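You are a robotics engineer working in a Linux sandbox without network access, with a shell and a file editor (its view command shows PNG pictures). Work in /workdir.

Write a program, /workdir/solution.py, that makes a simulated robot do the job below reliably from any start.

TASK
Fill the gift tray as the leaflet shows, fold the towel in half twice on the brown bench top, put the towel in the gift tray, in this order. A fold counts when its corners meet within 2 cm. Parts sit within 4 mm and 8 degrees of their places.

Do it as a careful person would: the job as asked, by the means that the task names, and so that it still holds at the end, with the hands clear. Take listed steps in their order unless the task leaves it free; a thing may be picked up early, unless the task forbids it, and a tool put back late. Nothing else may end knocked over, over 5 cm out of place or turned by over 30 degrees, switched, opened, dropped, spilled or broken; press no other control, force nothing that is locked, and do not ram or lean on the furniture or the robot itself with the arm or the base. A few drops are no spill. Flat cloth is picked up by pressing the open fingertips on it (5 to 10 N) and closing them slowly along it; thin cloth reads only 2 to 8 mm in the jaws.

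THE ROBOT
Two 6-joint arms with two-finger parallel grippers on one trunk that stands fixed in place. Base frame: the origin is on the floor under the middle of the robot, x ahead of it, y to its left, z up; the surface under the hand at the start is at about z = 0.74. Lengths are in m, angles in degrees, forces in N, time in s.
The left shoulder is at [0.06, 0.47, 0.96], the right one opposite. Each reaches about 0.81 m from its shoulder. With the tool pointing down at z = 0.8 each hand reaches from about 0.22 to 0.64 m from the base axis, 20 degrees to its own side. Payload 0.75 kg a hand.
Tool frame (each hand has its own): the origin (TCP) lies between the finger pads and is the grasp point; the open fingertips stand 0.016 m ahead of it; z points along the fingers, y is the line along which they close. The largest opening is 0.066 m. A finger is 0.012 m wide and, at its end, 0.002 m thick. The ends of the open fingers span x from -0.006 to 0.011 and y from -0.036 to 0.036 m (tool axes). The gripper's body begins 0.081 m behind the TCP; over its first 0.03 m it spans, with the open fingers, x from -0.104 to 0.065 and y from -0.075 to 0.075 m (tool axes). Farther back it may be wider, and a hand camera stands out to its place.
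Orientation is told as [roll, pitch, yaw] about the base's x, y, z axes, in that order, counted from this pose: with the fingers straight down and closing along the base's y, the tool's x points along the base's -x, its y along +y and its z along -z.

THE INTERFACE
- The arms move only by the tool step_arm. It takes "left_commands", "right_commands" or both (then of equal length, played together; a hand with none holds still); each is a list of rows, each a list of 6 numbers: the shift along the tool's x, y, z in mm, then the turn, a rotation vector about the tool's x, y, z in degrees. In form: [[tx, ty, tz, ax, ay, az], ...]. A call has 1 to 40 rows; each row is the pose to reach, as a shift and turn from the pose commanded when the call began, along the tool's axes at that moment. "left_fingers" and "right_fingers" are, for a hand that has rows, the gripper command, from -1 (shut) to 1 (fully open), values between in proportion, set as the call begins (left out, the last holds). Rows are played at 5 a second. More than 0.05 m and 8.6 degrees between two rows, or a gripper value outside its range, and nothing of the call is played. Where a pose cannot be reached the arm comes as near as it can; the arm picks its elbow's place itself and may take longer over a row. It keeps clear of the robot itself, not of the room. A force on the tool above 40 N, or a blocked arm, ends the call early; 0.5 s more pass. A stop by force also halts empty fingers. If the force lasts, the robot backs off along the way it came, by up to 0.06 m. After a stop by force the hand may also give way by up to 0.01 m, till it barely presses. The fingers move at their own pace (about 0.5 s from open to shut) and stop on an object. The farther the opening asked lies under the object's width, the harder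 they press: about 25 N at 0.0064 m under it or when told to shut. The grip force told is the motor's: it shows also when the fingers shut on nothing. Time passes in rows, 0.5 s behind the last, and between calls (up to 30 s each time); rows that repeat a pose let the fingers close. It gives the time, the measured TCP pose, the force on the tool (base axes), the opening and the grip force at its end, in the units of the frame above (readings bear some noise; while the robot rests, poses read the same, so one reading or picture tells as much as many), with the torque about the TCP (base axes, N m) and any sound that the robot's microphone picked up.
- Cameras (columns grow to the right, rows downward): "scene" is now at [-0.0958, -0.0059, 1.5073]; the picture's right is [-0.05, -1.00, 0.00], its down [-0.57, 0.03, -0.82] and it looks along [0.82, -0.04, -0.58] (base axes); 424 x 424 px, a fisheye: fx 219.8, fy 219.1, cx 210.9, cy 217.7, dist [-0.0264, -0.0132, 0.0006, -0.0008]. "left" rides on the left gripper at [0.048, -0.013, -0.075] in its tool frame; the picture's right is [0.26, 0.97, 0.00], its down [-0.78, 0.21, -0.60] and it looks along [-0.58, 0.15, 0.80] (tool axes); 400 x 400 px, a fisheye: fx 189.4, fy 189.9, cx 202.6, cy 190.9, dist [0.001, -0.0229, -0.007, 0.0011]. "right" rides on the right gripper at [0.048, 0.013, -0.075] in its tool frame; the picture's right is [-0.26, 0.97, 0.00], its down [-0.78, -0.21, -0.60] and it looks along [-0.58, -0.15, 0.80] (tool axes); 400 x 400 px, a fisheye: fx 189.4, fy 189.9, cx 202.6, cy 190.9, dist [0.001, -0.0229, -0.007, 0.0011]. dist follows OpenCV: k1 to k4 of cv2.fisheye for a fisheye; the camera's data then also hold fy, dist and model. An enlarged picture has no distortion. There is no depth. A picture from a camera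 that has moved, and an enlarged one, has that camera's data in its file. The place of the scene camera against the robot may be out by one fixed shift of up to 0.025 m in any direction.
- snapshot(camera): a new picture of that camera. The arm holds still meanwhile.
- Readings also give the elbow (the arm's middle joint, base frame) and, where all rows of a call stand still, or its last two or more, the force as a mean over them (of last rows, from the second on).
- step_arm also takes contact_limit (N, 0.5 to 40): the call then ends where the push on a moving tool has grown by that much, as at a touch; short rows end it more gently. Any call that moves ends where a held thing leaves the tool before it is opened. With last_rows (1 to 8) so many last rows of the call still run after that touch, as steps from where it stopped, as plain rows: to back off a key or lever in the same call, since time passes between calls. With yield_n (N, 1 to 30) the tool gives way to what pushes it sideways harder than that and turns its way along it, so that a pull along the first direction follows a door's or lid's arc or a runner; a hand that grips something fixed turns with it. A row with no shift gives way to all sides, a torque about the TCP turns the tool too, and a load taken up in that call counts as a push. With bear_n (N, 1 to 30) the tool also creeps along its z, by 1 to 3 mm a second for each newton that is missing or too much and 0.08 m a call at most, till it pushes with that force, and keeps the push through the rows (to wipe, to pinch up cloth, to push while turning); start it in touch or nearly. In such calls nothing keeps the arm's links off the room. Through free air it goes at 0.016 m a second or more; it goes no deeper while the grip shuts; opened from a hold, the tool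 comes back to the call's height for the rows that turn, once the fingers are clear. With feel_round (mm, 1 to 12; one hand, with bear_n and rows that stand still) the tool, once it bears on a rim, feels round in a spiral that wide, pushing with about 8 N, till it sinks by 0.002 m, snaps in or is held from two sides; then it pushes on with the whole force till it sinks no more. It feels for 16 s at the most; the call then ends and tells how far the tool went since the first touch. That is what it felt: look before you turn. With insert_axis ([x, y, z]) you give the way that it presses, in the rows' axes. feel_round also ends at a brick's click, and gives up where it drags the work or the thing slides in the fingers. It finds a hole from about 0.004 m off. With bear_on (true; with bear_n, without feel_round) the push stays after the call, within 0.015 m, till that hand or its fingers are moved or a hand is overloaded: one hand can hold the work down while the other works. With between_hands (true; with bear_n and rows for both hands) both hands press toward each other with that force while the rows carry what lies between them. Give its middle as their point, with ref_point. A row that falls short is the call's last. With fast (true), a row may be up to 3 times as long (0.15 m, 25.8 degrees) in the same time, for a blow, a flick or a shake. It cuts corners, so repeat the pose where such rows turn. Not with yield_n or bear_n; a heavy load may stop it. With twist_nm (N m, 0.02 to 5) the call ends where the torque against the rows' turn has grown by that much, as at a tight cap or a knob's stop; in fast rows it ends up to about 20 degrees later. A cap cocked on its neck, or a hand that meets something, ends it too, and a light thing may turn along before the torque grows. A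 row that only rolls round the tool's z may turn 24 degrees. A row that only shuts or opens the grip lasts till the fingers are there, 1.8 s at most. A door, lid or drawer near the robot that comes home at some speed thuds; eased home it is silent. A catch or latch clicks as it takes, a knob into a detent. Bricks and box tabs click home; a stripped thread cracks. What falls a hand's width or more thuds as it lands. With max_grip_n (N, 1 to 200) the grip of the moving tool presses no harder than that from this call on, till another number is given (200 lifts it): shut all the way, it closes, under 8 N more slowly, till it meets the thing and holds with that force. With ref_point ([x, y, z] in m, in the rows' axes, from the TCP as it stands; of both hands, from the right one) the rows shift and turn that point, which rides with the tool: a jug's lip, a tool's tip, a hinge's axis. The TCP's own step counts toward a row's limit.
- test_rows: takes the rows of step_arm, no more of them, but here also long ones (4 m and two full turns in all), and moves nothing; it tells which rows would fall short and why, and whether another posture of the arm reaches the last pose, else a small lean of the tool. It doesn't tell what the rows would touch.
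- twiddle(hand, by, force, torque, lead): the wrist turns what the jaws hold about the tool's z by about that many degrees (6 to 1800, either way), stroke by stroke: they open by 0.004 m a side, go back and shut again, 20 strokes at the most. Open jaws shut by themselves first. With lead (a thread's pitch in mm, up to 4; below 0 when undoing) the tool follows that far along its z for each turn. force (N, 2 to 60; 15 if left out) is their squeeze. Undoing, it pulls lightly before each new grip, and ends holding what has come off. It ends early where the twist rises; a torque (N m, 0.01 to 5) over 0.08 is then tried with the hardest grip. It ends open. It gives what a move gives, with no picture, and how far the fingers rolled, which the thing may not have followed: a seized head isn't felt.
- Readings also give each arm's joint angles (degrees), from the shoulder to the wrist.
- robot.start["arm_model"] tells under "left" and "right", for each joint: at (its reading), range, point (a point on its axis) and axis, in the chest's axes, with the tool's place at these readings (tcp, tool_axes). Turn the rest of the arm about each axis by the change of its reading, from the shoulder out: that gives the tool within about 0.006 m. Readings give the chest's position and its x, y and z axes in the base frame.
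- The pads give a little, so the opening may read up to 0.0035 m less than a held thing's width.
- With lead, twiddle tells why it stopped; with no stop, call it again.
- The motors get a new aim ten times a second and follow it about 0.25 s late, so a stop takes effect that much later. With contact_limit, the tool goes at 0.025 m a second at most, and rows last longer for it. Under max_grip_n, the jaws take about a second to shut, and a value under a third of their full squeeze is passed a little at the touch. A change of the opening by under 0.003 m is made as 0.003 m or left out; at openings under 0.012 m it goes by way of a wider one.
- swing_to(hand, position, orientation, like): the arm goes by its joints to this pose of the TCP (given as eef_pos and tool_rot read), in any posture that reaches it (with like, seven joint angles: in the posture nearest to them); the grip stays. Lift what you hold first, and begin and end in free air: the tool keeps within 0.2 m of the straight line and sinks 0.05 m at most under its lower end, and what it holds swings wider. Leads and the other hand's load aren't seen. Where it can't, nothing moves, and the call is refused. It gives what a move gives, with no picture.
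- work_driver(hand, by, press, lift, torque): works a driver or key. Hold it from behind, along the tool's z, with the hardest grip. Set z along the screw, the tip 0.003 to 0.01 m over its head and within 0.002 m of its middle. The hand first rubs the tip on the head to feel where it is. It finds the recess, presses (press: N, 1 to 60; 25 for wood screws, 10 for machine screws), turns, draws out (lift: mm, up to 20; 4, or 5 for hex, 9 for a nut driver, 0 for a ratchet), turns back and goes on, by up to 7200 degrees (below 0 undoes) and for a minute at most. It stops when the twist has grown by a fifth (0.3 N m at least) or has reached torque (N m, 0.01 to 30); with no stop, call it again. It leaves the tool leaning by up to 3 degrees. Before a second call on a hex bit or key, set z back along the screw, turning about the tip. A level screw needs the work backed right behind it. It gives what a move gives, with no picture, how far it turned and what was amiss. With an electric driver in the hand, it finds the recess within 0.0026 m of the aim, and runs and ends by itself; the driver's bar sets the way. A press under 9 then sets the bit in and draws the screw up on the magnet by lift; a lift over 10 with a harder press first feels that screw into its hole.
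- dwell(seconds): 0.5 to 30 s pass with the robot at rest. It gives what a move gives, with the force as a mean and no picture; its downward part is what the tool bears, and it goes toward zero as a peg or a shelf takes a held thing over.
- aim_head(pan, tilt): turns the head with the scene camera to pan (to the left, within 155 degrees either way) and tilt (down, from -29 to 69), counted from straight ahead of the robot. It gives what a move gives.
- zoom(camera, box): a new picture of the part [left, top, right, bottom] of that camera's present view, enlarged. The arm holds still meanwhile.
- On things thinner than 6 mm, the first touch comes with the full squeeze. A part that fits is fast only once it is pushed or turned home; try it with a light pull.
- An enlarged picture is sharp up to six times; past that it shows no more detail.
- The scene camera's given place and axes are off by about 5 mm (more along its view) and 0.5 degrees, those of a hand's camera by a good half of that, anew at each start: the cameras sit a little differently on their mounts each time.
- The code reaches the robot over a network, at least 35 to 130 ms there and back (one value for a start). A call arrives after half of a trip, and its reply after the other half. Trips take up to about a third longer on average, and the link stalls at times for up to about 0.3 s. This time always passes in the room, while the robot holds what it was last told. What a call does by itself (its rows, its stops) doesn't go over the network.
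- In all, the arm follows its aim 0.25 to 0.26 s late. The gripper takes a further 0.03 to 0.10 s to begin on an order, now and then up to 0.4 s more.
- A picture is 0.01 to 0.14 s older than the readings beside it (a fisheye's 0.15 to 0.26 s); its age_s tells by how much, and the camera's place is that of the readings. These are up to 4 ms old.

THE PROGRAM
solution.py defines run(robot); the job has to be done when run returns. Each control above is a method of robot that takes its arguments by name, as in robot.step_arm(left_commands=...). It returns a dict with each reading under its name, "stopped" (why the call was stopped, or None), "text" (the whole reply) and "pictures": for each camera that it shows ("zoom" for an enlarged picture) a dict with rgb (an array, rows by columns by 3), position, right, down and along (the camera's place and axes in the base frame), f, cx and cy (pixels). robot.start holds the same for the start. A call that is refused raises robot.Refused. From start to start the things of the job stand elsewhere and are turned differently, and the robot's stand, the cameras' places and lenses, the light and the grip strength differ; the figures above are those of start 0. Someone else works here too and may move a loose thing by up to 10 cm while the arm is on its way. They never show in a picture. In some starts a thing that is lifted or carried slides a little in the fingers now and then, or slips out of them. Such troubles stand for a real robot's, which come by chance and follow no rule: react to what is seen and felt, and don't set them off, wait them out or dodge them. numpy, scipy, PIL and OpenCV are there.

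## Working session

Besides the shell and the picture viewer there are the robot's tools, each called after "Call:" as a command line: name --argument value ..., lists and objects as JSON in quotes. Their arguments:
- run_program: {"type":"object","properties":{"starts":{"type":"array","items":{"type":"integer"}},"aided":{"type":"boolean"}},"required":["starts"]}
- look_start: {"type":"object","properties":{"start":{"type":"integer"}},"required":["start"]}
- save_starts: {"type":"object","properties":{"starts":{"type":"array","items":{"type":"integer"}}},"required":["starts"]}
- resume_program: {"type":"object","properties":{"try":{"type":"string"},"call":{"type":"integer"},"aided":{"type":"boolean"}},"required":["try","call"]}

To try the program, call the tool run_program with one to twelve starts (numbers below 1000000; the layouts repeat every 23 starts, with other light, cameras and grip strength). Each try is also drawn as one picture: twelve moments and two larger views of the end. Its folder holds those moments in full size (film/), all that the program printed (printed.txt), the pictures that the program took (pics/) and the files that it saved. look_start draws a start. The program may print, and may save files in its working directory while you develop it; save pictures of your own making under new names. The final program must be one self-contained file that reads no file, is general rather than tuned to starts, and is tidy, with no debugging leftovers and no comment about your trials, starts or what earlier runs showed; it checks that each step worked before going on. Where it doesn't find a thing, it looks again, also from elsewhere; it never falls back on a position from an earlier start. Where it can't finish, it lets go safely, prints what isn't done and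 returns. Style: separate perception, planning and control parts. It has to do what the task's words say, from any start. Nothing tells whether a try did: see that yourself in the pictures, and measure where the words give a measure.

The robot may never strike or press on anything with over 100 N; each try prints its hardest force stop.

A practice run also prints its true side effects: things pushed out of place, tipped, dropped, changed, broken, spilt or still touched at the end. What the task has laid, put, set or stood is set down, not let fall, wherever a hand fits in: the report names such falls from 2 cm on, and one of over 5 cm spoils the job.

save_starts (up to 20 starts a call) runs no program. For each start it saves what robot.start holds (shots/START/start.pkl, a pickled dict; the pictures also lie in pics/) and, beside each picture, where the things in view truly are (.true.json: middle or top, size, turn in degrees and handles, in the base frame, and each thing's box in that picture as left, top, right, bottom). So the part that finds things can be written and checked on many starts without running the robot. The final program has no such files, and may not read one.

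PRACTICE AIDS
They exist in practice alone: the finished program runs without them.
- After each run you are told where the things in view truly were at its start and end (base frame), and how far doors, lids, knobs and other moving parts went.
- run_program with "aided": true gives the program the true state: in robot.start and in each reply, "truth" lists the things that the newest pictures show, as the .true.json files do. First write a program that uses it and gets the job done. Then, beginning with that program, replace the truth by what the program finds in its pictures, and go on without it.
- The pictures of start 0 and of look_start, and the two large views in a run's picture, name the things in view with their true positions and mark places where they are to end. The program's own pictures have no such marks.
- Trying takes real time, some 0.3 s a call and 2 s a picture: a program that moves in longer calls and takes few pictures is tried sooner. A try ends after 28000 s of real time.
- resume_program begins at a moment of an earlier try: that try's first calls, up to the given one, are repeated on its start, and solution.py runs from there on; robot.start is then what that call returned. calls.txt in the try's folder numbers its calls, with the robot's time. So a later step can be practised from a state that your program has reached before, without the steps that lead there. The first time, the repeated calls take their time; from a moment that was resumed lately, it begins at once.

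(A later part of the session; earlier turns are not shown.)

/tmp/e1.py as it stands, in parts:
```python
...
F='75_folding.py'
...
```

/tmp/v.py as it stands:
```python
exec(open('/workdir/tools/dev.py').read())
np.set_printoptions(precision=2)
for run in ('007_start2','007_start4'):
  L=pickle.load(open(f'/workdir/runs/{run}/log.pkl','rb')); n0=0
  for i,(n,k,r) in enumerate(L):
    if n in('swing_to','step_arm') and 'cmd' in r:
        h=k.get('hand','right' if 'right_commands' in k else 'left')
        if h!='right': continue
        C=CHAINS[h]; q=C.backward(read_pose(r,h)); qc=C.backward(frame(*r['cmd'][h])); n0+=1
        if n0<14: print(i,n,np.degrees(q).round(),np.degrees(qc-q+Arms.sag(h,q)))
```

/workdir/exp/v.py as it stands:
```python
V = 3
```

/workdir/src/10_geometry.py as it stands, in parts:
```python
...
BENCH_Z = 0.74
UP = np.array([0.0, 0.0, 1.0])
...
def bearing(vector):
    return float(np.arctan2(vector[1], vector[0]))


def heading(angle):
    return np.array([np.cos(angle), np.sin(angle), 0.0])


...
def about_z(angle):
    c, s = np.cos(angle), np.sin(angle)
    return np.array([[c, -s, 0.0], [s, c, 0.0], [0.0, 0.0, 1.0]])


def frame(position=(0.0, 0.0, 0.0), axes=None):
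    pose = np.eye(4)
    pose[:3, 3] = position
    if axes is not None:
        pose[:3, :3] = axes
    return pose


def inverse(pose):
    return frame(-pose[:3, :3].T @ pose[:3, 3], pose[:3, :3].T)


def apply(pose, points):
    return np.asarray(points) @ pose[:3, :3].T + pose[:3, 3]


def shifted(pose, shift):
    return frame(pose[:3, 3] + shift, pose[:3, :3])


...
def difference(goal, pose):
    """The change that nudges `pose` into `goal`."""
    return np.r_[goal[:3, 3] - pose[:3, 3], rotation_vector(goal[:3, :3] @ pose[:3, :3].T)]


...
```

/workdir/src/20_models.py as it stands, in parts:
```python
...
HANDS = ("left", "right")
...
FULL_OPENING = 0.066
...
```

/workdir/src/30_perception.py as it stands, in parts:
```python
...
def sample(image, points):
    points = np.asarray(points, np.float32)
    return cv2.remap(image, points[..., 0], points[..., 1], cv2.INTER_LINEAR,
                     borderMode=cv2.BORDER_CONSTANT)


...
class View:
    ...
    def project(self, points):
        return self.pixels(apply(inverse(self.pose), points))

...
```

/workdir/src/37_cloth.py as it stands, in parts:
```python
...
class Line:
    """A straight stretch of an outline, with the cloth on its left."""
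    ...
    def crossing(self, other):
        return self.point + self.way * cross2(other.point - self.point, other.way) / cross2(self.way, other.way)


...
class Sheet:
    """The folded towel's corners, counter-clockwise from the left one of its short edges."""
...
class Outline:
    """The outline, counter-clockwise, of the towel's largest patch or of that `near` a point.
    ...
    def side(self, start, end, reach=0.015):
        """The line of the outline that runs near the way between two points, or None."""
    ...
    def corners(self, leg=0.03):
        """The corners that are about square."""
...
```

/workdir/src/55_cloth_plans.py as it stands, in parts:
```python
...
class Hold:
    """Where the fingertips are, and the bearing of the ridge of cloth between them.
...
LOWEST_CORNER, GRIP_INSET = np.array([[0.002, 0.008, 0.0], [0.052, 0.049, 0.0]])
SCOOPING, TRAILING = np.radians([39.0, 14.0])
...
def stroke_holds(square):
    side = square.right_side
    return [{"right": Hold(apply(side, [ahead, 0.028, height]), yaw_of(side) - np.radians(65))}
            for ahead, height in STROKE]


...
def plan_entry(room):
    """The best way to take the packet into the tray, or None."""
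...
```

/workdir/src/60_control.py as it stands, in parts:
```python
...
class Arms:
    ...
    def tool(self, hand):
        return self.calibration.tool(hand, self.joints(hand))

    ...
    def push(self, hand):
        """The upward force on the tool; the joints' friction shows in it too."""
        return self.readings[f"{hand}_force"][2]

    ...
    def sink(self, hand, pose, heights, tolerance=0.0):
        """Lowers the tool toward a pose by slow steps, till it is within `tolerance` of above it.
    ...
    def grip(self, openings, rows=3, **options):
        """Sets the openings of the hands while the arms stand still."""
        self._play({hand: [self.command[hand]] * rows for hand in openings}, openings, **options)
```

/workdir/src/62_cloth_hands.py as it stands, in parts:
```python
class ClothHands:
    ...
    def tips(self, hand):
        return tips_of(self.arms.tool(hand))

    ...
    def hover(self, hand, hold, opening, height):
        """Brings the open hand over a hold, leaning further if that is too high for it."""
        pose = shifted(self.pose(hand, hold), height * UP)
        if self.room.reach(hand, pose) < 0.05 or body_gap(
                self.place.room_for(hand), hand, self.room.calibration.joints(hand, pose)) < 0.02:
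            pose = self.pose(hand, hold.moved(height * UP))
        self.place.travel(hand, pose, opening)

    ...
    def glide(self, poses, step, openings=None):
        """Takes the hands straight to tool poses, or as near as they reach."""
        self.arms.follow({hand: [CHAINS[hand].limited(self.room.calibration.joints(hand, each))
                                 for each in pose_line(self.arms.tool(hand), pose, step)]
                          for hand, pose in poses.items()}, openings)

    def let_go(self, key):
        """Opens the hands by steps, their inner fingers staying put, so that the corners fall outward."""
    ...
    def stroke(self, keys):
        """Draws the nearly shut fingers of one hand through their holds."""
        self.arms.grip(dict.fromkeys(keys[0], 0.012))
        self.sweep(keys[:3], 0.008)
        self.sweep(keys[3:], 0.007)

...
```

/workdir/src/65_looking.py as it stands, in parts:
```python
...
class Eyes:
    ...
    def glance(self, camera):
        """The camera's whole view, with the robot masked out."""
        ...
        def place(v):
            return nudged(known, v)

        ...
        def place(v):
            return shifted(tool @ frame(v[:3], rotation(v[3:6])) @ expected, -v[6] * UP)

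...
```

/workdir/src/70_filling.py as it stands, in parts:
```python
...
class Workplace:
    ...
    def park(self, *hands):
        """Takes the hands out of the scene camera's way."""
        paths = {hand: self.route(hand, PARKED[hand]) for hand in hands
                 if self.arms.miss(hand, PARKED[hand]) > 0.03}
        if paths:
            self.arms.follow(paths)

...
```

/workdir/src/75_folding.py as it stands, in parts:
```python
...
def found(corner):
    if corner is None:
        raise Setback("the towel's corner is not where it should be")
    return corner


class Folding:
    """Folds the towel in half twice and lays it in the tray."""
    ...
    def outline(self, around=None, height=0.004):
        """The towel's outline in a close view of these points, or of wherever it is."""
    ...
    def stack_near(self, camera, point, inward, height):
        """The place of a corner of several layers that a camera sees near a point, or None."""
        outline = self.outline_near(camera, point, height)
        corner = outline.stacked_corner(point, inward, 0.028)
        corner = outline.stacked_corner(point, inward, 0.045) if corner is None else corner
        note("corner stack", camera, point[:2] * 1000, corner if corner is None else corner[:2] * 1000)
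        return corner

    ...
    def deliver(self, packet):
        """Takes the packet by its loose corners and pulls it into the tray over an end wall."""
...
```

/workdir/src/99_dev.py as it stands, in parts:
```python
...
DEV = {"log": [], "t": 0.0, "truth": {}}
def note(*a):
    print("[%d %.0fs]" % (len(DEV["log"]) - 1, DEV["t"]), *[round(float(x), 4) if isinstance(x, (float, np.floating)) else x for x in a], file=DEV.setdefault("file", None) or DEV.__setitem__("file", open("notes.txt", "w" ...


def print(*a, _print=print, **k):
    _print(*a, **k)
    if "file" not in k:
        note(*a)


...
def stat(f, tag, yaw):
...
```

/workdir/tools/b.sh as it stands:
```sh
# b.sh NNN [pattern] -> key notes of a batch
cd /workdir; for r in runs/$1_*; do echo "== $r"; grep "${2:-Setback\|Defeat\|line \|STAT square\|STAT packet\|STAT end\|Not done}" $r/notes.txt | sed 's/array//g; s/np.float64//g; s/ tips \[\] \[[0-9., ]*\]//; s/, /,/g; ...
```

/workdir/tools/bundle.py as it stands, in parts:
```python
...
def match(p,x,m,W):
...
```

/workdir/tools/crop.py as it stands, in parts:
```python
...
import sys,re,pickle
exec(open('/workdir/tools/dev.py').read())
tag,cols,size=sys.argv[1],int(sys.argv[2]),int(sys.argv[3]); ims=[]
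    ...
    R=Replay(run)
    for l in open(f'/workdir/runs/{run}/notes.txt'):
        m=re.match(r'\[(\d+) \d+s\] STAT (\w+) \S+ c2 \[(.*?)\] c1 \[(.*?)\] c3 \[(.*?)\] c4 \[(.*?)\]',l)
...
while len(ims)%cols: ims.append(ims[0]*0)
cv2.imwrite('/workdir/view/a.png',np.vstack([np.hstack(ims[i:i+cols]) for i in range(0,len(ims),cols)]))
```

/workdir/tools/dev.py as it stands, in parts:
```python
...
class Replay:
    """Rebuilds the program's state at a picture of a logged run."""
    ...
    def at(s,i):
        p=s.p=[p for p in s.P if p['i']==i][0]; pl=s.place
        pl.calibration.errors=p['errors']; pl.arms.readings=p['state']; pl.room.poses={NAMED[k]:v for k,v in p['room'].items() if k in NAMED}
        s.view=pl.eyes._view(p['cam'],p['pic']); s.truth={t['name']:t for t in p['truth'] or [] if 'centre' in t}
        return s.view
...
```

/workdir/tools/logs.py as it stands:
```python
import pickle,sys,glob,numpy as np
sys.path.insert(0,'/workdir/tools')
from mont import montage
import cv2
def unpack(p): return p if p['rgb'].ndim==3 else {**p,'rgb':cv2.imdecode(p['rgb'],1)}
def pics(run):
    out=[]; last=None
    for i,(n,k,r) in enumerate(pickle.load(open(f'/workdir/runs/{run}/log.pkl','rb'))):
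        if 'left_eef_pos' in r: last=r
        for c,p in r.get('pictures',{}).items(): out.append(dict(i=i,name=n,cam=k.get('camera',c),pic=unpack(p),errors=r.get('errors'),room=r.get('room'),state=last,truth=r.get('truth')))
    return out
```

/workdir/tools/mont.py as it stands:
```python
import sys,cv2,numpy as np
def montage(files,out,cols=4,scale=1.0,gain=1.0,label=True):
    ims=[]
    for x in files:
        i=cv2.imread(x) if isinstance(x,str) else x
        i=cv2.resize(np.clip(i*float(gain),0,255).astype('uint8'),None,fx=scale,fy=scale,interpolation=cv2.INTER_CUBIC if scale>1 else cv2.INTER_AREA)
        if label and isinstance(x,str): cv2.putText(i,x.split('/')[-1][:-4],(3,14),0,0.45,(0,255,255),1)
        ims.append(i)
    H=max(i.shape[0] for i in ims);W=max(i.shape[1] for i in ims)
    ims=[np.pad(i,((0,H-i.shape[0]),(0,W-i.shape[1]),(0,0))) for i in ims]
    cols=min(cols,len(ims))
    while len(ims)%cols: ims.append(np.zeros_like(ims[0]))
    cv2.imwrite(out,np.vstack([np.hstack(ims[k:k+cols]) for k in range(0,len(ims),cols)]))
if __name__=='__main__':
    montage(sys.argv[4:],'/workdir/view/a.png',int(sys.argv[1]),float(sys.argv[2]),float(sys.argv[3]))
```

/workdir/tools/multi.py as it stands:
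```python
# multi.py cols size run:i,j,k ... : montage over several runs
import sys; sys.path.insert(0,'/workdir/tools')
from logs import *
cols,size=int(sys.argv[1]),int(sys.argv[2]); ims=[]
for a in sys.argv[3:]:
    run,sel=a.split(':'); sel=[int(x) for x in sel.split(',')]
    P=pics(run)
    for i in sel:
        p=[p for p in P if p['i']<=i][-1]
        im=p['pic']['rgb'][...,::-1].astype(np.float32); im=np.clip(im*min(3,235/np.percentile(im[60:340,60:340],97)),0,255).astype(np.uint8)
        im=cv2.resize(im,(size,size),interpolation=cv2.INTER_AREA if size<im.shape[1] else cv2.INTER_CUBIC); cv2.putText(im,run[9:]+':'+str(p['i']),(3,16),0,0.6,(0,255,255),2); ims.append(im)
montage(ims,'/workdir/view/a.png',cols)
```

```bash
cd /workdir && for r in 082_start0 082_start12 082_start17 082_start3 082_start5 082_start21 084_start33 084_start38 084_start43; do echo "=== $r"; grep STAT runs/$r/notes.txt | grep -E "nipped|land2|packet|scooped|end" | sed -e 's/^\[[0-9]* [0-9]*s\] STAT //' -e 's/gaps.*//' -e 's/c2 \[[^]]*\]//' -e 's/, /,/g' | tail -5; done
```

```text
=== 082_start0
nipped 64  c1 [30,219,28] c3 [6,-7,3] c4 [31,221,36] tips [[231,234,15],[35,213,13]] [0.0043,0.0046] 
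land2 68  c1 [21,16,43] c3 [6,-6,3] c4 [15,14,45] tips [[224,40,26],[26,22,25]] [0.0038,0.0043] 
packet 71  c1 [9,3,23] c3 [6,-8,4] c4 [0,-5,13] tips [] [0.0317,0.0324] 
scooped 71  c1 [-5,-10,57] c3 [5,-8,16] c4 [-3,-7,27] tips [[5,1,15]] [0.0317,0.0113] 
end 83  c1 [6,2,27] c3 [1,-12,7] c4 [-6,-9,17] tips [] [0.0317,0.0341] 
=== 082_start12
nipped 56  c1 [31,215,12] c3 [3,-6,5] c4 [23,211,21] tips [[227,230,12],[28,210,12]] [0.0044,0.0046] 
land2 58  c1 [32,20,25] c3 [3,-6,5] c4 [24,23,35] tips [[219,32,24],[27,22,25]] [0.0041,0.0043] 
packet 59  c1 [13,9,25] c3 [3,-7,6] c4 [1,-4,23] tips [] [0.0321,0.0321] 
scooped 59  c1 [1,-12,35] c3 [3,-7,16] c4 [-12,-7,35] tips [[-1,5,13]] [0.0321,0.009] 
end -180  c1 [5,0,27] c3 [-3,-14,7] c4 [-3,-15,21] tips [] [0.0321,0.0338] 
=== 082_start17
nipped 62  c1 [27,221,24] c3 [1,-8,6] c4 [22,216,34] tips [[228,235,15],[27,215,10]] [0.0043,0.0065] 
land2 65  c1 [25,16,42] c3 [1,-7,6] c4 [12,22,43] tips [[227,42,26],[25,28,25]] [0.0041,0.0041] 
packet 68  c1 [11,3,23] c3 [1,-8,6] c4 [5,-1,16] tips [] [0.0321,0.0321] 
scooped 68  c1 [1,-15,55] c3 [2,-7,17] c4 [-9,-19,53] tips [[0,6,13]] [0.0321,0.0103] 
end 98  c1 [10,0,30] c3 [3,-10,8] c4 [3,-7,20] tips [] [0.0321,0.0335] 
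=== 082_start3
nipped 62  c1 [31,216,13] c3 [13,-3,14] c4 [30,218,18] tips [[225,234,15],[27,213,10]] [0.0046,0.0065] 
land2 62  c1 [33,25,30] c3 [12,-4,14] c4 [31,21,38] tips [[221,31,25],[26,30,27]] [0.0046,0.0065] 
packet 59  c1 [13,8,26] c3 [12,-3,13] c4 [17,-4,22] tips [] [0.0315,0.0323] 
scooped 59  c1 [-1,-8,44] c3 [-2,-19,35] c4 [5,-17,43] tips [[1,2,10]] [0.0315,0.0103] 
end 95  c1 [15,5,30] c3 [11,-8,16] c4 [17,-8,24] tips [] [0.0315,0.0338] 
=== 082_start5
nipped 64  c1 [25,219,11] c3 [0,-2,16] c4 [23,221,20] tips [[224,236,14],[26,214,10]] [0.0042,0.0064] 
land2 66  c1 [29,28,28] c3 [1,-2,16] c4 [25,24,34] tips [[226,37,26],[26,27,25]] [0.0039,0.0062] 
packet 66  c1 [10,9,26] c3 [-1,-4,10] c4 [2,-2,23] tips [] [0.0319,0.0322] 
scooped 66  c1 [1,-8,49] c3 [-4,-8,35] c4 [-6,-14,51] tips [[6,5,14]] [0.0319,0.009] 
end 173  c1 [11,4,31] c3 [1,-10,13] c4 [8,-9,19] tips [] [0.0319,0.0339] 
=== 082_start21
nipped 66  c1 [39,216,15] c3 [4,-12,3] c4 [24,203,21] tips [[231,218,17],[36,211,13]] [0.0046,0.0044] 
land2 69  c1 [31,17,30] c3 [6,-10,3] c4 [13,28,35] tips [[216,38,25],[25,22,26]] [0.0042,0.0043] 
packet 75  c1 [16,-4,25] c3 [4,-11,3] c4 [2,1,23] tips [] [0.0322,0.0322] 
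scooped 75  c1 [2,-24,54] c3 [8,-10,15] c4 [-12,-10,49] tips [[9,-5,14]] [0.0322,0.0096] 
end 171  c1 [14,-15,26] c3 [8,-21,8] c4 [2,-12,25] tips [] [0.0322,0.0339] 
=== 084_start33
nipped 57  c1 [40,208,13] c3 [0,-4,7] c4 [32,206,25] tips [[229,230,17],[40,205,14]] [0.004,0.0062] 
land2 62  c1 [29,38,26] c3 [1,-4,7] c4 [23,31,40] tips [[215,46,26],[26,36,27]] [0.004,0.0058] 
packet 65  c1 [10,18,35] c3 [0,-5,7] c4 [-8,-10,13] tips [] [0.0328,0.0328] 
scooped 65  c1 [0,-4,37] c3 [0,-9,27] c4 [-4,-7,30] tips [[0,5,17]] [0.0328,0.0084] 
end 85  c1 [12,12,37] c3 [2,-6,11] c4 [-5,-10,16] tips [] [0.0328,0.033] 
=== 084_start38
nipped 64  c1 [32,215,12] c3 [-2,2,8] c4 [28,211,19] tips [[227,236,13],[28,208,12]] [0.0037,0.0054] 
land2 69  c1 [33,43,25] c3 [-3,2,8] c4 [24,36,33] tips [[223,52,25],[22,42,26]] [0.0034,0.0044] 
packet 72  c1 [18,19,31] c3 [-3,-1,8] c4 [4,3,27] tips [] [0.0333,0.0326] 
scooped 72  c1 [-5,-2,39] c3 [-4,0,22] c4 [-6,-7,49] tips [[-2,8,15]] [0.0333,0.0095] 
end -178  c1 [12,16,31] c3 [-6,-4,11] c4 [-1,1,29] tips [] [0.0333,0.0326] 
=== 084_start43
nipped 57  c1 [41,208,12] c3 [0,0,17] c4 [29,221,44] tips [[225,232,11],[38,203,11]] [0.005,0.0065] 
land2 62  c1 [31,39,28] c3 [0,0,17] c4 [25,26,60] tips [[213,50,25],[22,39,26]] [0.0039,0.0063] 
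packet 65  c1 [7,15,36] c3 [0,-1,11] c4 [-4,-2,21] tips [] [0.0329,0.0334] 
scooped 65  c1 [-13,-3,50] c3 [-6,-2,22] c4 [-12,-5,32] tips [[-3,4,14]] [0.0329,0.0104] 
end 116  c1 [0,8,33] c3 [-2,-6,12] c4 [-4,-5,24] tips [] [0.0329,0.0327] 
```

```bash
cd /workdir && cat > tools/whole.py <<'E'
# whole.py tag size run... : plan view of the whole packet at a STAT tag, in the packet's frame (x up)
import sys,re
exec(open('/workdir/tools/dev.py').read())
tag,cols=sys.argv[1],int(sys.argv[2]); ims=[]; k=0.00055
for run in sys.argv[3:]:
    R=Replay(run)
    for l in open(f'/workdir/runs/{run}/notes.txt'):
        m=re.match(r'\[(\d+) \d+s\] STAT (\w+) (\S+) c2 \[(.*?)\] c1 \[(.*?)\] c3 \[(.*?)\] c4 \[(.*?)\]',l)
        if m and m[2]==tag:
            v=R.at(int(m[1])); c2=np.array(eval(m[4]))/1000+[0,0,.74]; F=frame(c2,about_z(np.radians(float(m[3]))))
            xs=np.arange(0.29,-0.04,-k); ys=np.arange(0.165,-0.045,-k)
            g=apply(F,np.stack(np.broadcast_arrays(xs[:,None],ys,0.008),-1).reshape(-1,3)).reshape(len(xs),len(ys),3)
            im=sample(v.rgb.astype(np.float32),v.project(g))[...,::-1]; gr=np.log(im.sum(2)+.01); b=im[...,0]>1.3*im[...,2]
            hp=gr-cv2.GaussianBlur(gr*b,(0,0),14)/(cv2.GaussianBlur(b*1.0,(0,0),14)+1e-6)
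            im=np.clip(np.where(b[...,None],(150+700*hp)[...,None]*[1,.9,.7],im*90),0,255).astype(np.uint8)
            cv2.putText(im,f"{run[:3]}:{run[9:]} c1 {m[5]}".replace(', ',','),(3,14),0,.45,(0,255,255),1); ims.append(im); break
while len(ims)%cols: ims.append(ims[0]*0)
cv2.imwrite('/workdir/view/a.png',np.vstack([np.hstack(ims[i:i+cols]) for i in range(0,len(ims),cols)]))
E
python3 tools/whole.py packet 4 082_start0 082_start12 082_start3 082_start21 092_start48 092_start52 092_start57 092_start60
```

```text
(no output)
```

View /workdir/view/a.png

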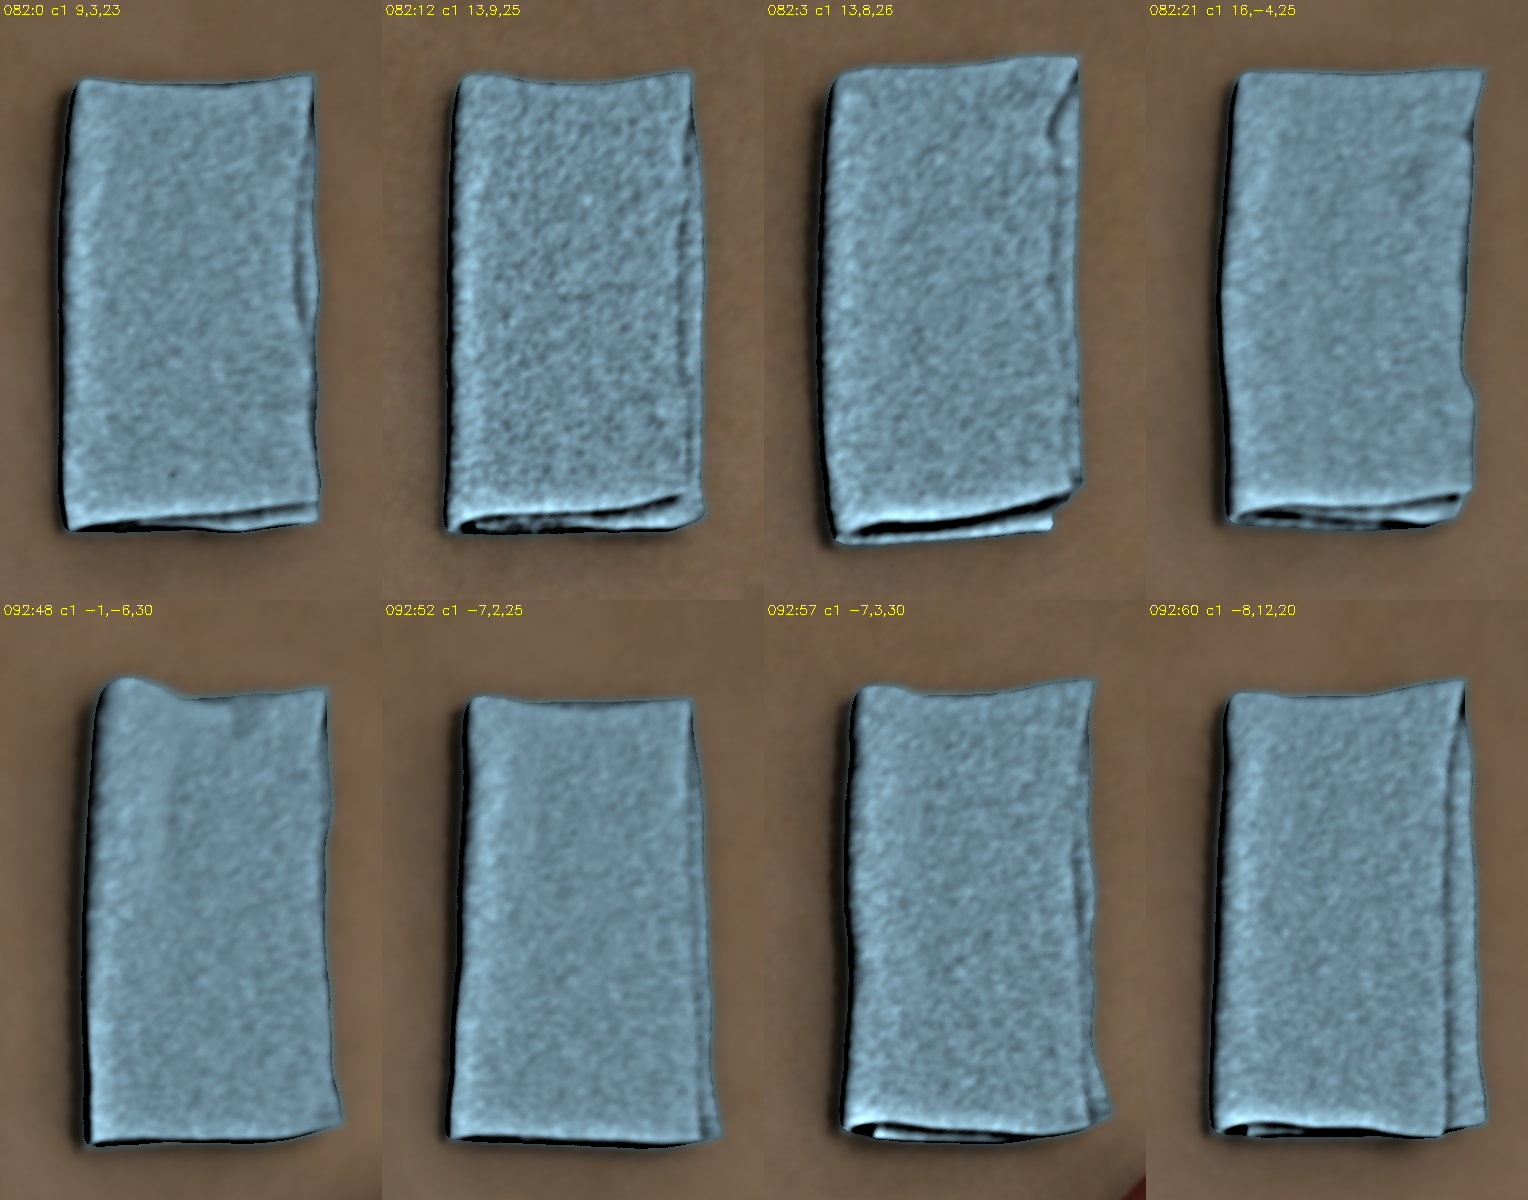

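```bash
cd /workdir && awk '/^class Tray/{p=1} /^class Leaflet|^TRAY =/{if(p)exit} p' src/20_models.py | head -60; cat exp/w3.py tools/v.sh tools/res.sh tools/s.sh build.sh; python3 tools/crop.py end 4 380 092_start48 092_start52 092_start57 092_start60 >/dev/null; python3 tools/multi.py 3 500 $(for s in 48 52 57; do echo 092_start$s:$(grep "STAT end" runs/092_start$s/notes.txt | sed 's/^\[\([0-9]*\).*/\1/'); done)
```

```text
class Tray:
    """The gift tray. Its frame lies in the middle of its foot; the row of pockets is at -x."""

    HALF = np.array([0.125, 0.160])
    INNER = HALF - 0.004
    HEIGHT, FLOOR = 0.040, 0.004
    ROW_X, ROW_FRONT, ROW_TOP, POCKET_TOP = -0.088, -0.055, 0.0262, 0.0282
    PLAY = 0.0026
    BAY = np.array([(ROW_FRONT + INNER[0]) / 2, 0.0, FLOOR])
    TOP, FOOT, SHELL, RIM = range(4)

    def __init__(self):
        self.pieces = [box_corners([*-self.HALF, 0.0], [*self.HALF, self.HEIGHT])]
        self.middle, self.bounds = UP * self.HEIGHT / 2, self.pieces[0]
        self._lines = []
        for part in PARTS:
            self._add_pocket(part)
        self._add_row()
        self._add_walls()
        *fields, self._faces = map(np.concatenate, zip(*self._lines))
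        self._edges = Edges(*fields)

    def seat(self, part):
        """The pose of a part in its pocket."""
        return frame([self.ROW_X, part.pocket, self.FLOOR])

    def _add(self, points, along, inward, kind, face=UP):
        self._lines.append((points, *(np.broadcast_to(v, points.shape) for v in (along, inward)),
                            np.full(len(points), kind), np.broadcast_to(face, points.shape)))

    def _add_line(self, start, end, spacing, inward, kind, face=UP):
        way = np.subtract(end, start)
        self._add(between(start, end, int(np.linalg.norm(way) / spacing)), unit(way),
                  inward, kind, face)

    def _add_pocket(self, part):
        centre = np.array([self.ROW_X, part.pocket, self.POCKET_TOP])
        if part.round:
            out = circle(40)
            self._add(centre + (part.radius + self.PLAY) * out, np.cross(UP, out), out, self.TOP)
            return
        for axis, sign in itertools.product((0, 1), (-1, 1)):
            out, way = sign * np.eye(3)[axis], np.eye(3)[1 - axis] * part.half[1 - axis]
            middle = centre + out * (part.half[axis] + self.PLAY)
            self._add_line(middle - way, middle + way, 0.003, out, self.TOP)

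    def _add_row(self):
        x, y, _ = np.eye(3)
        back, end = -self.INNER[0], self.INNER[1]
        for low, high, raised in ((-152, -92, False), (-84, -47, True), (-39, 2, False),
                                  (10, 48, True), (56, 152, False)):
            z = self.POCKET_TOP if raised else self.ROW_TOP
            for at, inward, face in ((self.ROW_FRONT, -x, UP), (back, x, x)):
                self._add_line((at, low / 1000, z), (at, high / 1000, z), 0.004,
                               inward, self.TOP, face)
        for sign in (-1, 1):
            self._add_line((back + 0.003, sign * end, self.ROW_TOP),
                           (self.ROW_FRONT - 0.003, sign * end, self.ROW_TOP), 0.005,
                           -sign * y, self.TOP, -sign * y)


def experiment(place):
    f = Folding(place)
    r, l = f.hands.tips("right"), f.hands.tips("left")
    yaw = bearing(l - r) - np.radians(1.5)
    key = {"right": Hold(r, yaw - np.radians(40), np.radians(30)), "left": Hold(l, yaw + np.radians(40))}
    near = r * [1, 1, 0] + BENCH_Z * UP - about_z(yaw) @ [0.028, 0.042, 0]
    square = Sheet(np.array([near, near, near + 0.25 * heading(yaw), near]))
    f.hands.let_go({"right": key["right"]})
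    stat(f, "free", yaw)
    note("clear", [round(1000 * body_gap(place.room_for("right"), "right", place.calibration.joints("right", f.hands.pose("right", k["right"])))) for k in stroke_holds(square)])
    f.hands.stroke(stroke_holds(square))
    f.hands.let_go({"left": key["left"]})
    f.folds, f.yaw = 2, yaw
    f.run()
# v.sh expfile V : build with a variant
cd /workdir; echo "V = $2" > exp/v.py; sh build.sh $1 exp/v.py
# res.sh run:call ... -> adds these moments to the resume table
cd /workdir; touch tools/moments.txt; for a in "$@"; do grep -qx "$a" tools/moments.txt || echo "$a" >> tools/moments.txt; done
python3 tools/mkres.py $(tail -14 tools/moments.txt) 010_start2:188 010_start3:229 010_start5:297 010_start7:213 >/dev/null
# s.sh [run] : compact STAT notes
r=${1:-$(ls /workdir/runs | tail -1)}; echo $r
grep -E "${2:-STAT|====|pinched|etback|Traceback}" /workdir/runs/$r/notes.txt | sed -E 's/^\[([0-9]+) [0-9]+s\]/\1/; s/array//g; s/ +/ /g; s/, /,/g; s/\(\[[^]]*\]\),\(\[/[/; s/STAT //' | cut -c1-160
cd /workdir && cat src/*.py "$@" > solution.py && python3 -c "import solution" && wc -l solution.py
```

View /workdir/view/a.png

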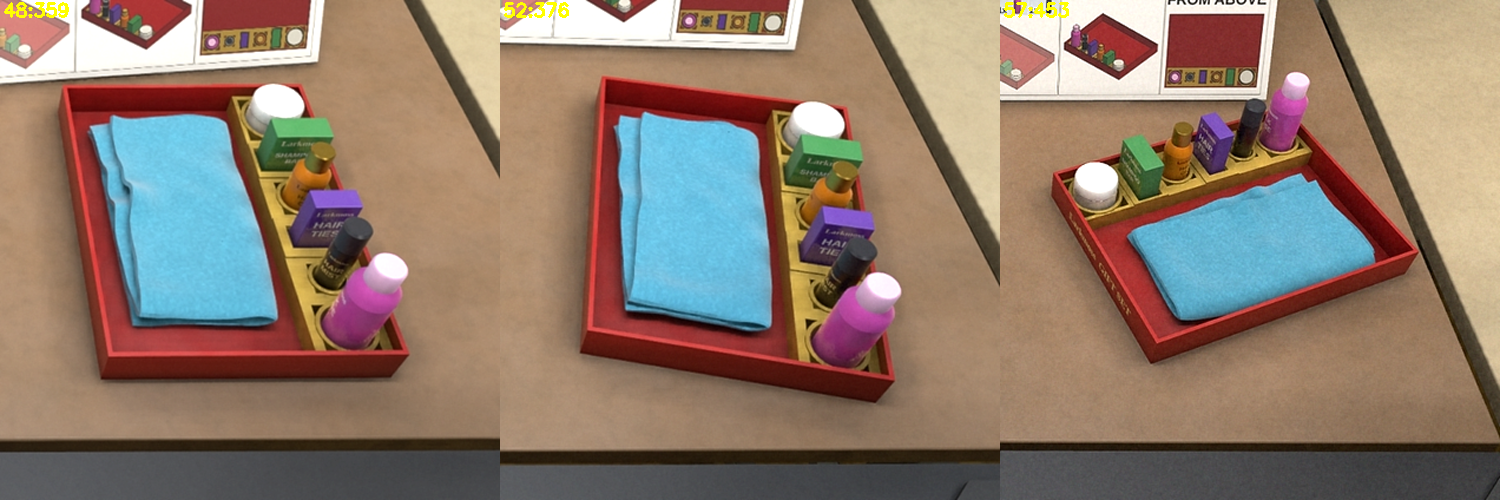

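```bash
cd /workdir && cp -r src src_bak_ctx12 && cat > exp/w4.py <<'E'


def tamp(f, entry, x, y0, y1, h):
    yaw = entry.tail - TRAILING
    o = frame(entry.goal, about_z(yaw)) @ frame(-GRIP_INSET)
    keys = [{"right": Hold(apply(o, p), yaw + SCOOPING - np.pi / 2)} for p in (
        (x, y0 + 0.005, 0.07), (x, y0 + 0.005, 0.04), (x, y0, h), (x, y1, h), (x, y1 - 0.004, 0.04), (x, y1 - 0.004, 0.09))]
    f.hands.stroke(keys)
    note("==== tamp", x, y0, y1, h)
    stat(f, "end", yaw)
    t = np.array(DEV["truth"]["towel"]["own_corners"])[DEV.get("order", [0, 1, 2, 3])]
    note("==== in bay", (apply(inverse(o), t) * 1000).round().astype(int).tolist())


def experiment(place):
    f = Folding(place)
    r, l = f.hands.tips("right"), f.hands.tips("left")
    yaw = bearing(l - r) - np.radians(1.5)
    key = {"right": Hold(r, yaw - np.radians(40), np.radians(30)), "left": Hold(l, yaw + np.radians(40))}
    near = r * [1, 1, 0] + BENCH_Z * UP - about_z(yaw) @ [0.028, 0.042, 0]
    square = Sheet(np.array([near, near, near + 0.25 * heading(yaw), near]))
    f.hands.let_go({"right": key["right"]})
    f.hands.stroke(stroke_holds(square))
    f.hands.let_go({"left": key["left"]})
    f.folds, f.yaw = 2, yaw
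    place.park(*HANDS)
    sheet = f.outline(height=0.014).sheet(yaw)
    stat(f, "packet", sheet.yaw)
    f.deliver(sheet)
    entry = plan_entry(place.room)
    stat(f, "end", f.yaw)
    for args in V:
        tamp(f, entry, *args)
E
sh tools/v.sh exp/w4.py "[(0.045,0.09,0.045,0.019),(0.045,0.09,0.045,0.016),(0.045,0.09,0.045,0.013),(0.045,0.09,0.045,0.010)]"
```

```text
3139 solution.py
```

Call:
resume_program --try "084_start33" --call 332 --aided true

```text
start 33: the program ran to its end; ended at 777 s after 63 calls; force stops 0; side effects: none; picture: runs/093_start33/film.png
truly, at the start (base frame, m): gift tray middle [0.478, -0.345, 0.76], turned -5.0 degrees; hair mask jar middle [0.304, -0.05, 0.765], turned -170.0 degrees; shampoo bar box middle [0.471, 0.058, 0.775], turned 73.0 degrees; hair oil bottle middle [0.421, -0.09, 0.785], turned -14.0 degrees; hair tie box middle [0.526, -0.119, 0.78], turned -69.0 degrees; hair mist bottle middle [0.498, -0.021, 0.789], turned -75.0 degrees; conditioner bottle middle [0.603, -0.099, 0.799], turned 2.0 degrees; towel middle [0.376, 0.276, 0.758], its own corners [[0.275, 0.381, 0.743], [0.384, 0.295, 0.743], [0.523, 0.169, 0.743], [0.274, 0.146, 0.743]], 37% lying open; brown bench top top [0.605, 0.02, 0.74], turned -90.0 degrees; gift tray top [0.51, -0.348, 0.744], turned -5.0 degrees
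truly, at the end (base frame, m): gift tray middle [0.477, -0.344, 0.76], turned -5.0 degrees; hair mask jar middle [0.379, -0.458, 0.769], turned 170.0 degrees; shampoo bar box middle [0.384, -0.402, 0.779], turned 175.0 degrees; hair oil bottle middle [0.388, -0.354, 0.789], turned 15.0 degrees; hair tie box middle [0.392, -0.307, 0.784], turned -6.0 degrees; hair mist bottle middle [0.397, -0.262, 0.793], turned -50.0 degrees; conditioner bottle middle [0.4, -0.21, 0.803], turned 43.0 degrees; towel middle [0.547, -0.362, 0.762], its own corners [[0.615, -0.467, 0.804], [0.583, -0.465, 0.748], [0.583, -0.469, 0.753], [0.585, -0.468, 0.761]], 23% lying open; brown bench top top [0.605, 0.02, 0.74], turned -90.0 degrees; gift tray top [0.51, -0.347, 0.744], turned -5.0 degrees; gift set leaflet middle [0.794, -0.177, 0.873], turned -86.0 degrees; sun fluid box middle [0.535, -0.82, 0.789], turned -75.0 degrees
```

```bash
cd /workdir; sh tools/s.sh 093_start33 | sed 's/gaps.*//; s/tips.*//'; python3 tools/multi.py 5 320 093_start33:$(grep "STAT end" runs/093_start33/notes.txt | sed 's/^\[\([0-9]*\).*/\1/' | paste -sd,)
```

```text
093_start33
17 packet 64 c2 [508,-94,3] c1 [-15,18,27] c3 [0,-5,7] c4 [-1,-13,16] 
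31 pinched right 0.0096
34 scooped 64 c2 [495,-51,15] c1 [-19,0,59] c3 [4,-7,21] c4 [-1,-26,48] 
36 lifted 64 c2 [501,-22,140] c1 [-21,-1,182] c3 [3,-7,145] c4 [-3,-27,173] 
40 carried 85 c2 [471,-128,263] c1 [18,29,295] c3 [8,-3,268] c4 [29,0,297] 
43 land3 85 c2 [526,-430,23] c1 [0,12,68] c3 [7,-6,29] c4 [13,-19,61] 
47 end 85 c2 [551,-471,7] c1 [-8,24,32] c3 [-2,-7,11] c4 [-2,-8,18] 
50 ==== tamp 0.045 0.09 0.045 0.019
51 end 85 c2 [584,-467,7] c1 [-8,14,41] c3 [-3,-1,12] c4 [-2,-1,19] 
51 ==== in bay [[0,4,41],[8,-10,7],[5,-12,12],[6,-11,19]]
54 ==== tamp 0.045 0.09 0.045 0.016
55 end 85 c2 [584,-465,8] c1 [0,-3,77] c3 [-5,0,14] c4 [-3,-2,21] 
55 ==== in bay [[11,-13,77],[10,-10,8],[5,-11,14],[7,-12,21]]
58 ==== tamp 0.045 0.09 0.045 0.013
59 end 85 c2 [584,-465,8] c1 [2,-20,77] c3 [-5,0,14] c4 [-3,-2,21] 
59 ==== in bay [[12,-30,77],[10,-10,8],[5,-11,14],[7,-12,21]]
62 ==== tamp 0.045 0.09 0.045 0.01
63 end 85 c2 [583,-465,8] c1 [1,-32,64] c3 [-4,0,13] c4 [-3,-2,21] 
63 ==== in bay [[11,-41,64],[10,-9,8],[6,-9,13],[7,-11,21]]
```

View /workdir/view/a.png

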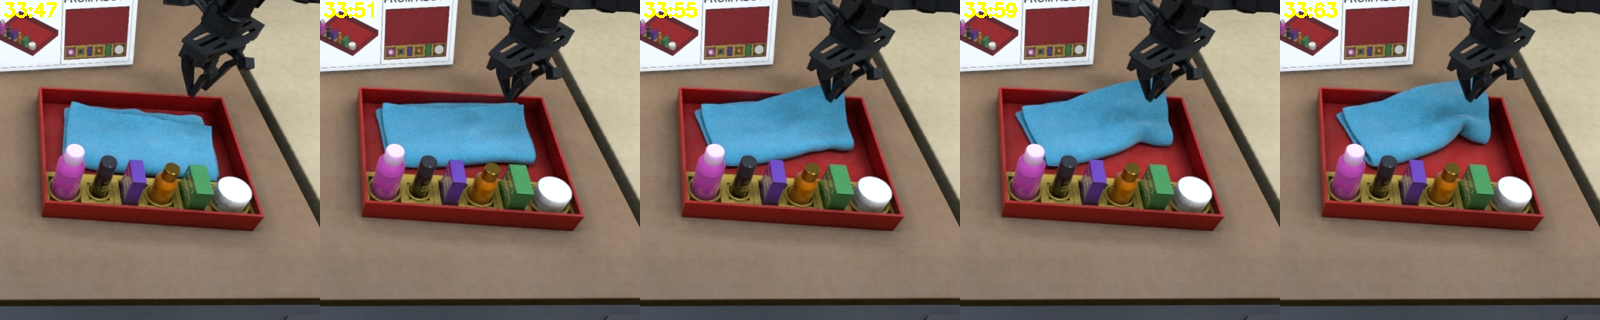

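```bash
cd /workdir && cat > exp/w5.py <<'E'


def width(f):
    f.place.park(*HANDS)
    sheet = f.outline(height=0.014).sheet(f.yaw)
    stat(f, "packet", sheet.yaw)
    note("==== sides", sheet.sides * 1000)
    f.yaw = sheet.yaw
    return sheet


def squeeze(f, packet, x, gap, low, high, travel):
    slant = np.arcsin((high - low) / (0.066 - travel / 2))
    def hold(corner):
        return Hold(corner + about_z(packet.yaw) @ [x, 0.033 * np.cos(slant) - gap, 0] + (low + (high - low) / 2 + f.hands.level["right"]) * UP, packet.yaw, slant, True)
    f.hands.hover("right", hold(packet.corners[1]), FULL_OPENING, 0.08)
    corner = found(f.stack_near("right", packet.corners[1], packet.yaw + np.pi / 4, 0.012))
    pose = f.hands.pose("right", hold(corner))
    f.arms.sink("right", pose, (0.04, 0.02, 0.006, 0.0))
    note("==== miss", 1000 * difference(f.arms.tool("right"), pose), f.arms.push("right"))
    f.eyes.glance("right")
    for opening in np.linspace(0.066, 0.066 - travel, 1 + max(1, round(travel / 0.007)))[1:]:
        f.arms.grip({"right": opening}, 2)
    stat(f, "squeezed", packet.yaw)
    f.eyes.glance("right")
    f.hands.glide({"right": shifted(pose, 0.06 * UP)}, 0.01)


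def experiment(place):
    f = Folding(place)
    r, l = f.hands.tips("right"), f.hands.tips("left")
    yaw = bearing(l - r) - np.radians(1.5)
    key = {"right": Hold(r, yaw - np.radians(40), np.radians(30)), "left": Hold(l, yaw + np.radians(40))}
    near = r * [1, 1, 0] + BENCH_Z * UP - about_z(yaw) @ [0.028, 0.042, 0]
    square = Sheet(np.array([near, near, near + 0.25 * heading(yaw), near]))
    f.hands.let_go({"right": key["right"]})
    f.hands.stroke(stroke_holds(square))
    f.hands.let_go({"left": key["left"]})
    f.folds, f.yaw = 2, yaw
    f.hands.level["right"] = -0.002
    for args in V:
        squeeze(f, width(f), *args)
    width(f)
E
sh tools/v.sh exp/w5.py "[(0.022,0.005,0.002,0.018,0.022),(0.022,0.005,0.002,0.018,0.015),(0.022,0.005,0.002,0.015,0.015)]"
```

```text
3149 solution.py
```

Call:
resume_program --try "084_start33" --call 332 --aided true

```text
start 33: the program ran to its end; ended at 766 s after 75 calls; force stops 0; side effects: none; picture: runs/094_start33/film.png
truly, at the start (base frame, m): gift tray middle [0.478, -0.345, 0.76], turned -5.0 degrees; hair mask jar middle [0.304, -0.05, 0.765], turned -170.0 degrees; shampoo bar box middle [0.471, 0.058, 0.775], turned 73.0 degrees; hair oil bottle middle [0.421, -0.09, 0.785], turned -14.0 degrees; hair tie box middle [0.526, -0.119, 0.78], turned -69.0 degrees; hair mist bottle middle [0.498, -0.021, 0.789], turned -75.0 degrees; conditioner bottle middle [0.603, -0.099, 0.799], turned 2.0 degrees; towel middle [0.376, 0.276, 0.758], its own corners [[0.275, 0.381, 0.743], [0.384, 0.295, 0.743], [0.523, 0.169, 0.743], [0.274, 0.146, 0.743]], 37% lying open; brown bench top top [0.605, 0.02, 0.74], turned -90.0 degrees; gift tray top [0.51, -0.348, 0.744],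 turned -5.0 degrees
truly, at the end (base frame, m): gift tray middle [0.477, -0.344, 0.76], turned -5.0 degrees; hair mask jar middle [0.379, -0.457, 0.769], turned 170.0 degrees; shampoo bar box middle [0.384, -0.402, 0.779], turned 175.0 degrees; hair oil bottle middle [0.388, -0.354, 0.789], turned 15.0 degrees; hair tie box middle [0.392, -0.307, 0.784], turned -6.0 degrees; hair mist bottle middle [0.396, -0.262, 0.793], turned -50.0 degrees; conditioner bottle middle [0.399, -0.209, 0.803], turned 43.0 degrees; towel middle [0.504, 0.027, 0.752], its own corners [[0.505, -0.105, 0.768], [0.526, -0.097, 0.743], [0.531, -0.1, 0.748], [0.537, -0.104, 0.756]], 28% lying open; brown bench top top [0.605, 0.02, 0.74], turned -90.0 degrees; gift tray top [0.51, -0.347, 0.744], turned -5.0 degrees; sun fluid box middle [0.535, -0.82, 0.789], turned -75.0 degrees; wide lock lid middle [0.45, -0.895, 0.757], turned -99.0 degrees
```

```bash
cd /workdir; sh tools/s.sh | sed 's/gaps.*//'; r=$(ls runs | tail -1); python3 tools/multi.py 4 400 $r:$(grep "==== miss" runs/$r/notes.txt | sed 's/^\[\([0-9]*\).*/\1/' | awk '{printf "%s%d,%d", (NR>1?",":""), $1+2, $1+9}' | cut -d, -f1-4)
```

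```text
094_start33
17 packet 64 c2 [508,-94,3] c1 [-15,18,27] c3 [0,-5,7] c4 [-1,-13,16] tips [] [0.0328,0.0118] 
17 ==== sides [143.7 249.5 135.4 249.2]
24 ==== miss [ 0.9 0.3 3.8 0.2 7.9 -15.8] 9.8
30 squeezed 64 c2 [514,-95,3] c1 [-16,15,21] c3 [0,-3,7] c4 [-1,-6,17] tips [[19,18,9]] [0.0328,0.044] 
37 packet 67 c2 [514,-97,3] c1 [-14,17,27] c3 [-1,-6,8] c4 [-2,-13,17] tips [] [0.0328,0.044] 
37 ==== sides [144.4 249.4 135.5 250.9]
44 ==== miss [ 1.9 0.6 3. 5.9 -6.2 -1.9] 7.2
49 squeezed 67 c2 [523,-95,3] c1 [-15,17,24] c3 [-1,-6,8] c4 [-3,-9,19] tips [[16,18,11]] [0.0328,0.0508] 
56 packet 68 c2 [520,-96,3] c1 [-14,17,27] c3 [-1,-6,8] c4 [-2,-13,16] tips [] [0.0328,0.0508] 
56 ==== sides [144.7 247.5 136.3 251.7]
63 ==== miss [ 1.5 0.9 2.5 7.6 -5.2 -9.3] 8.4
68 squeezed 68 c2 [528,-96,3] c1 [-15,18,24] c3 [0,-4,7] c4 [-1,-7,20] tips [[16,20,8]] [0.0328,0.0508] 
75 packet 70 c2 [526,-97,3] c1 [-15,17,28] c3 [-1,-6,8] c4 [-3,-13,16] tips [] [0.0328,0.0508] 
75 ==== sides [145.2 248.1 136.6 251.7]
```

View /workdir/view/a.png

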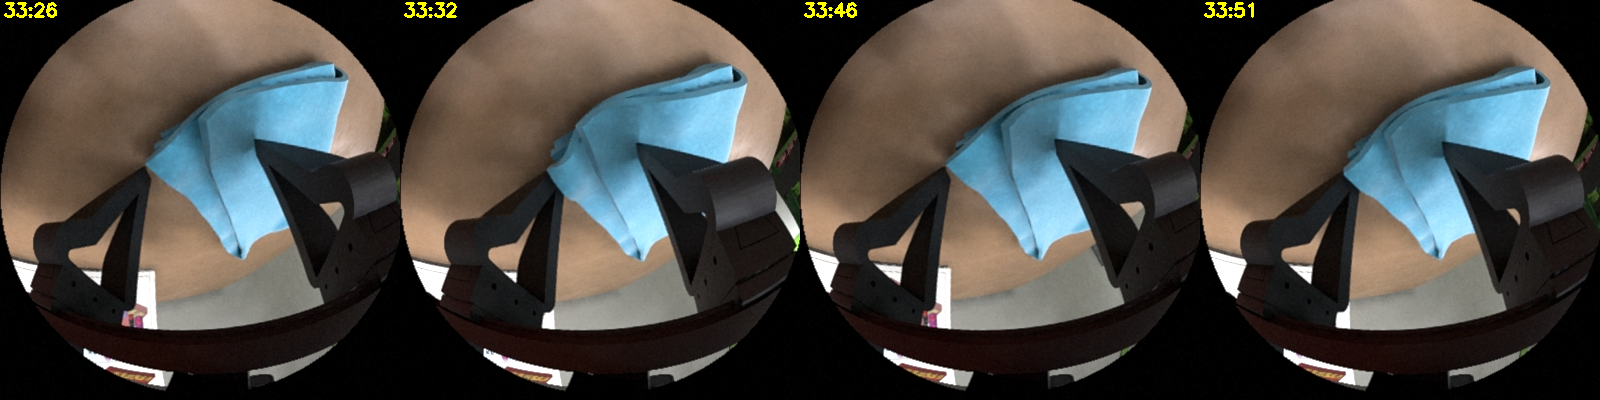

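```bash
cd /workdir && cat > /tmp/w.py <<'E'
exec(open('/workdir/tools/dev.py').read())
import re
rows=[]
for d in sorted(glob.glob('/workdir/runs/09[2]*')+glob.glob('/workdir/runs/084*')):
    run=d.split('/')[-1]; L=open(d+'/notes.txt').read()
    m=re.search(r'\[(\d+) \d+s\] STAT packet (\S+) c2 \[(.*?)\] c1 \[(.*?)\] c3 \[(.*?)\] c4 \[(.*?)\]',L)
    if not m: continue
    n=re.search(r'\[(\d+) \d+s\] corner stack right',L[m.end():])
    if not n: continue
    R=Replay(run); c2=np.array(eval(m[3]))/1000*[1,1,0]+[0,0,BENCH_Z]; F=frame(c2,about_z(np.radians(float(m[2]))))
    c1,c3,c4=(np.array(eval(m[i])) for i in (4,5,6))
    out=[]
    for i in (int(n[1]),int(m[1])):
        v=R.at(i); o=Outline(v,0.011,apply(F,[0.05,0.06,0]))
        fold=o.side(*apply(F,[[0.09,0.13,0],[0.012,0.13,0]]),0.03); free=o.side(*apply(F,[[0.012,0,0],[0.09,0,0]]),0.03)
        cross=Line(apply(F,[0.02,0,0]),F[:3,1])
        ys=[np.nan if s is None else 1000*apply(inverse(F),s.crossing(cross))[1] for s in (free,fold)]
        edge=min(0,c1[1],c3[1],c4[1])
        out+=[ys[0]-edge, ys[1]-c1[1]/2, ys[1]-ys[0]-(c1[1]/2-edge)]
    rows.append(out); print(run,np.round(out), c1,c4)
rows=np.array(rows); print(np.nanmean(rows,0),np.nanstd(rows,0))
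E
python3 /tmp/w.py
```

```text
084_start29 [ -2. 119. 121.  -2. 122. 124.] [11 19 29] [-8  4 19]
084_start32 [ -2.  nan  nan  -4. 124. 128.] [ 5 22 22] [-2  1 25]
084_start33 [ -1. 120. 121.  -2. 122. 123.] [10 18 35] [ -8 -10  13]
084_start37 [ -5.  nan  nan  -6. 127. 133.] [-4 12 23] [-12  -1  17]
084_start38 [  1.  nan  nan  -3. 125. 128.] [18 19 31] [ 4  3 27]
084_start39 [ -5. 123. 128.  -5. 114. 119.] [ 1  8 24] [-10   6  16]
084_start42 [  7.  nan  nan   3. 132. 128.] [11 13 36] [-4 -6 14]
084_start43 [ -3.  nan  nan  -5. 125. 130.] [ 7 15 36] [-4 -2 21]
092_start47 [ -1.  nan  nan  -6. 123. 128.] [-13  25  19] [-5 -8 17]
092_start48 [  1. 125. 124.  -1. 122. 124.] [-1 -6 30] [  1 -18  15]
092_start50 [  5. 126. 121.   7. 122. 115.] [-4 -5 27] [  7 -30  17]
092_start52 [ -6. 122. 128.  -6. 128. 134.] [-7  2 25] [ -5 -11  24]
092_start54 [  2. 125. 123.  -3. 133. 136.] [-6  8 20] [ 1 -6 23]
092_start57 [ -4. 124. 128.  -6. 121. 127.] [-7  3 30] [  2 -14  26]
092_start60 [ -2. 120. 122.  -5. 125. 130.] [-8 12 20] [  0 -15  17]
092_start62 [ -6.  nan  nan  -7. 117. 124.] [ 2  8 20] [ 16 -13  11]
092_start68 [ -3.  nan  nan  -8. 118. 126.] [ 3 -7 21] [-4 -9 15]
[ -1.4 122.7 124.   -3.4 123.5 126.9] [3.6 2.5 3.1 3.7 4.7 5.1]
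```

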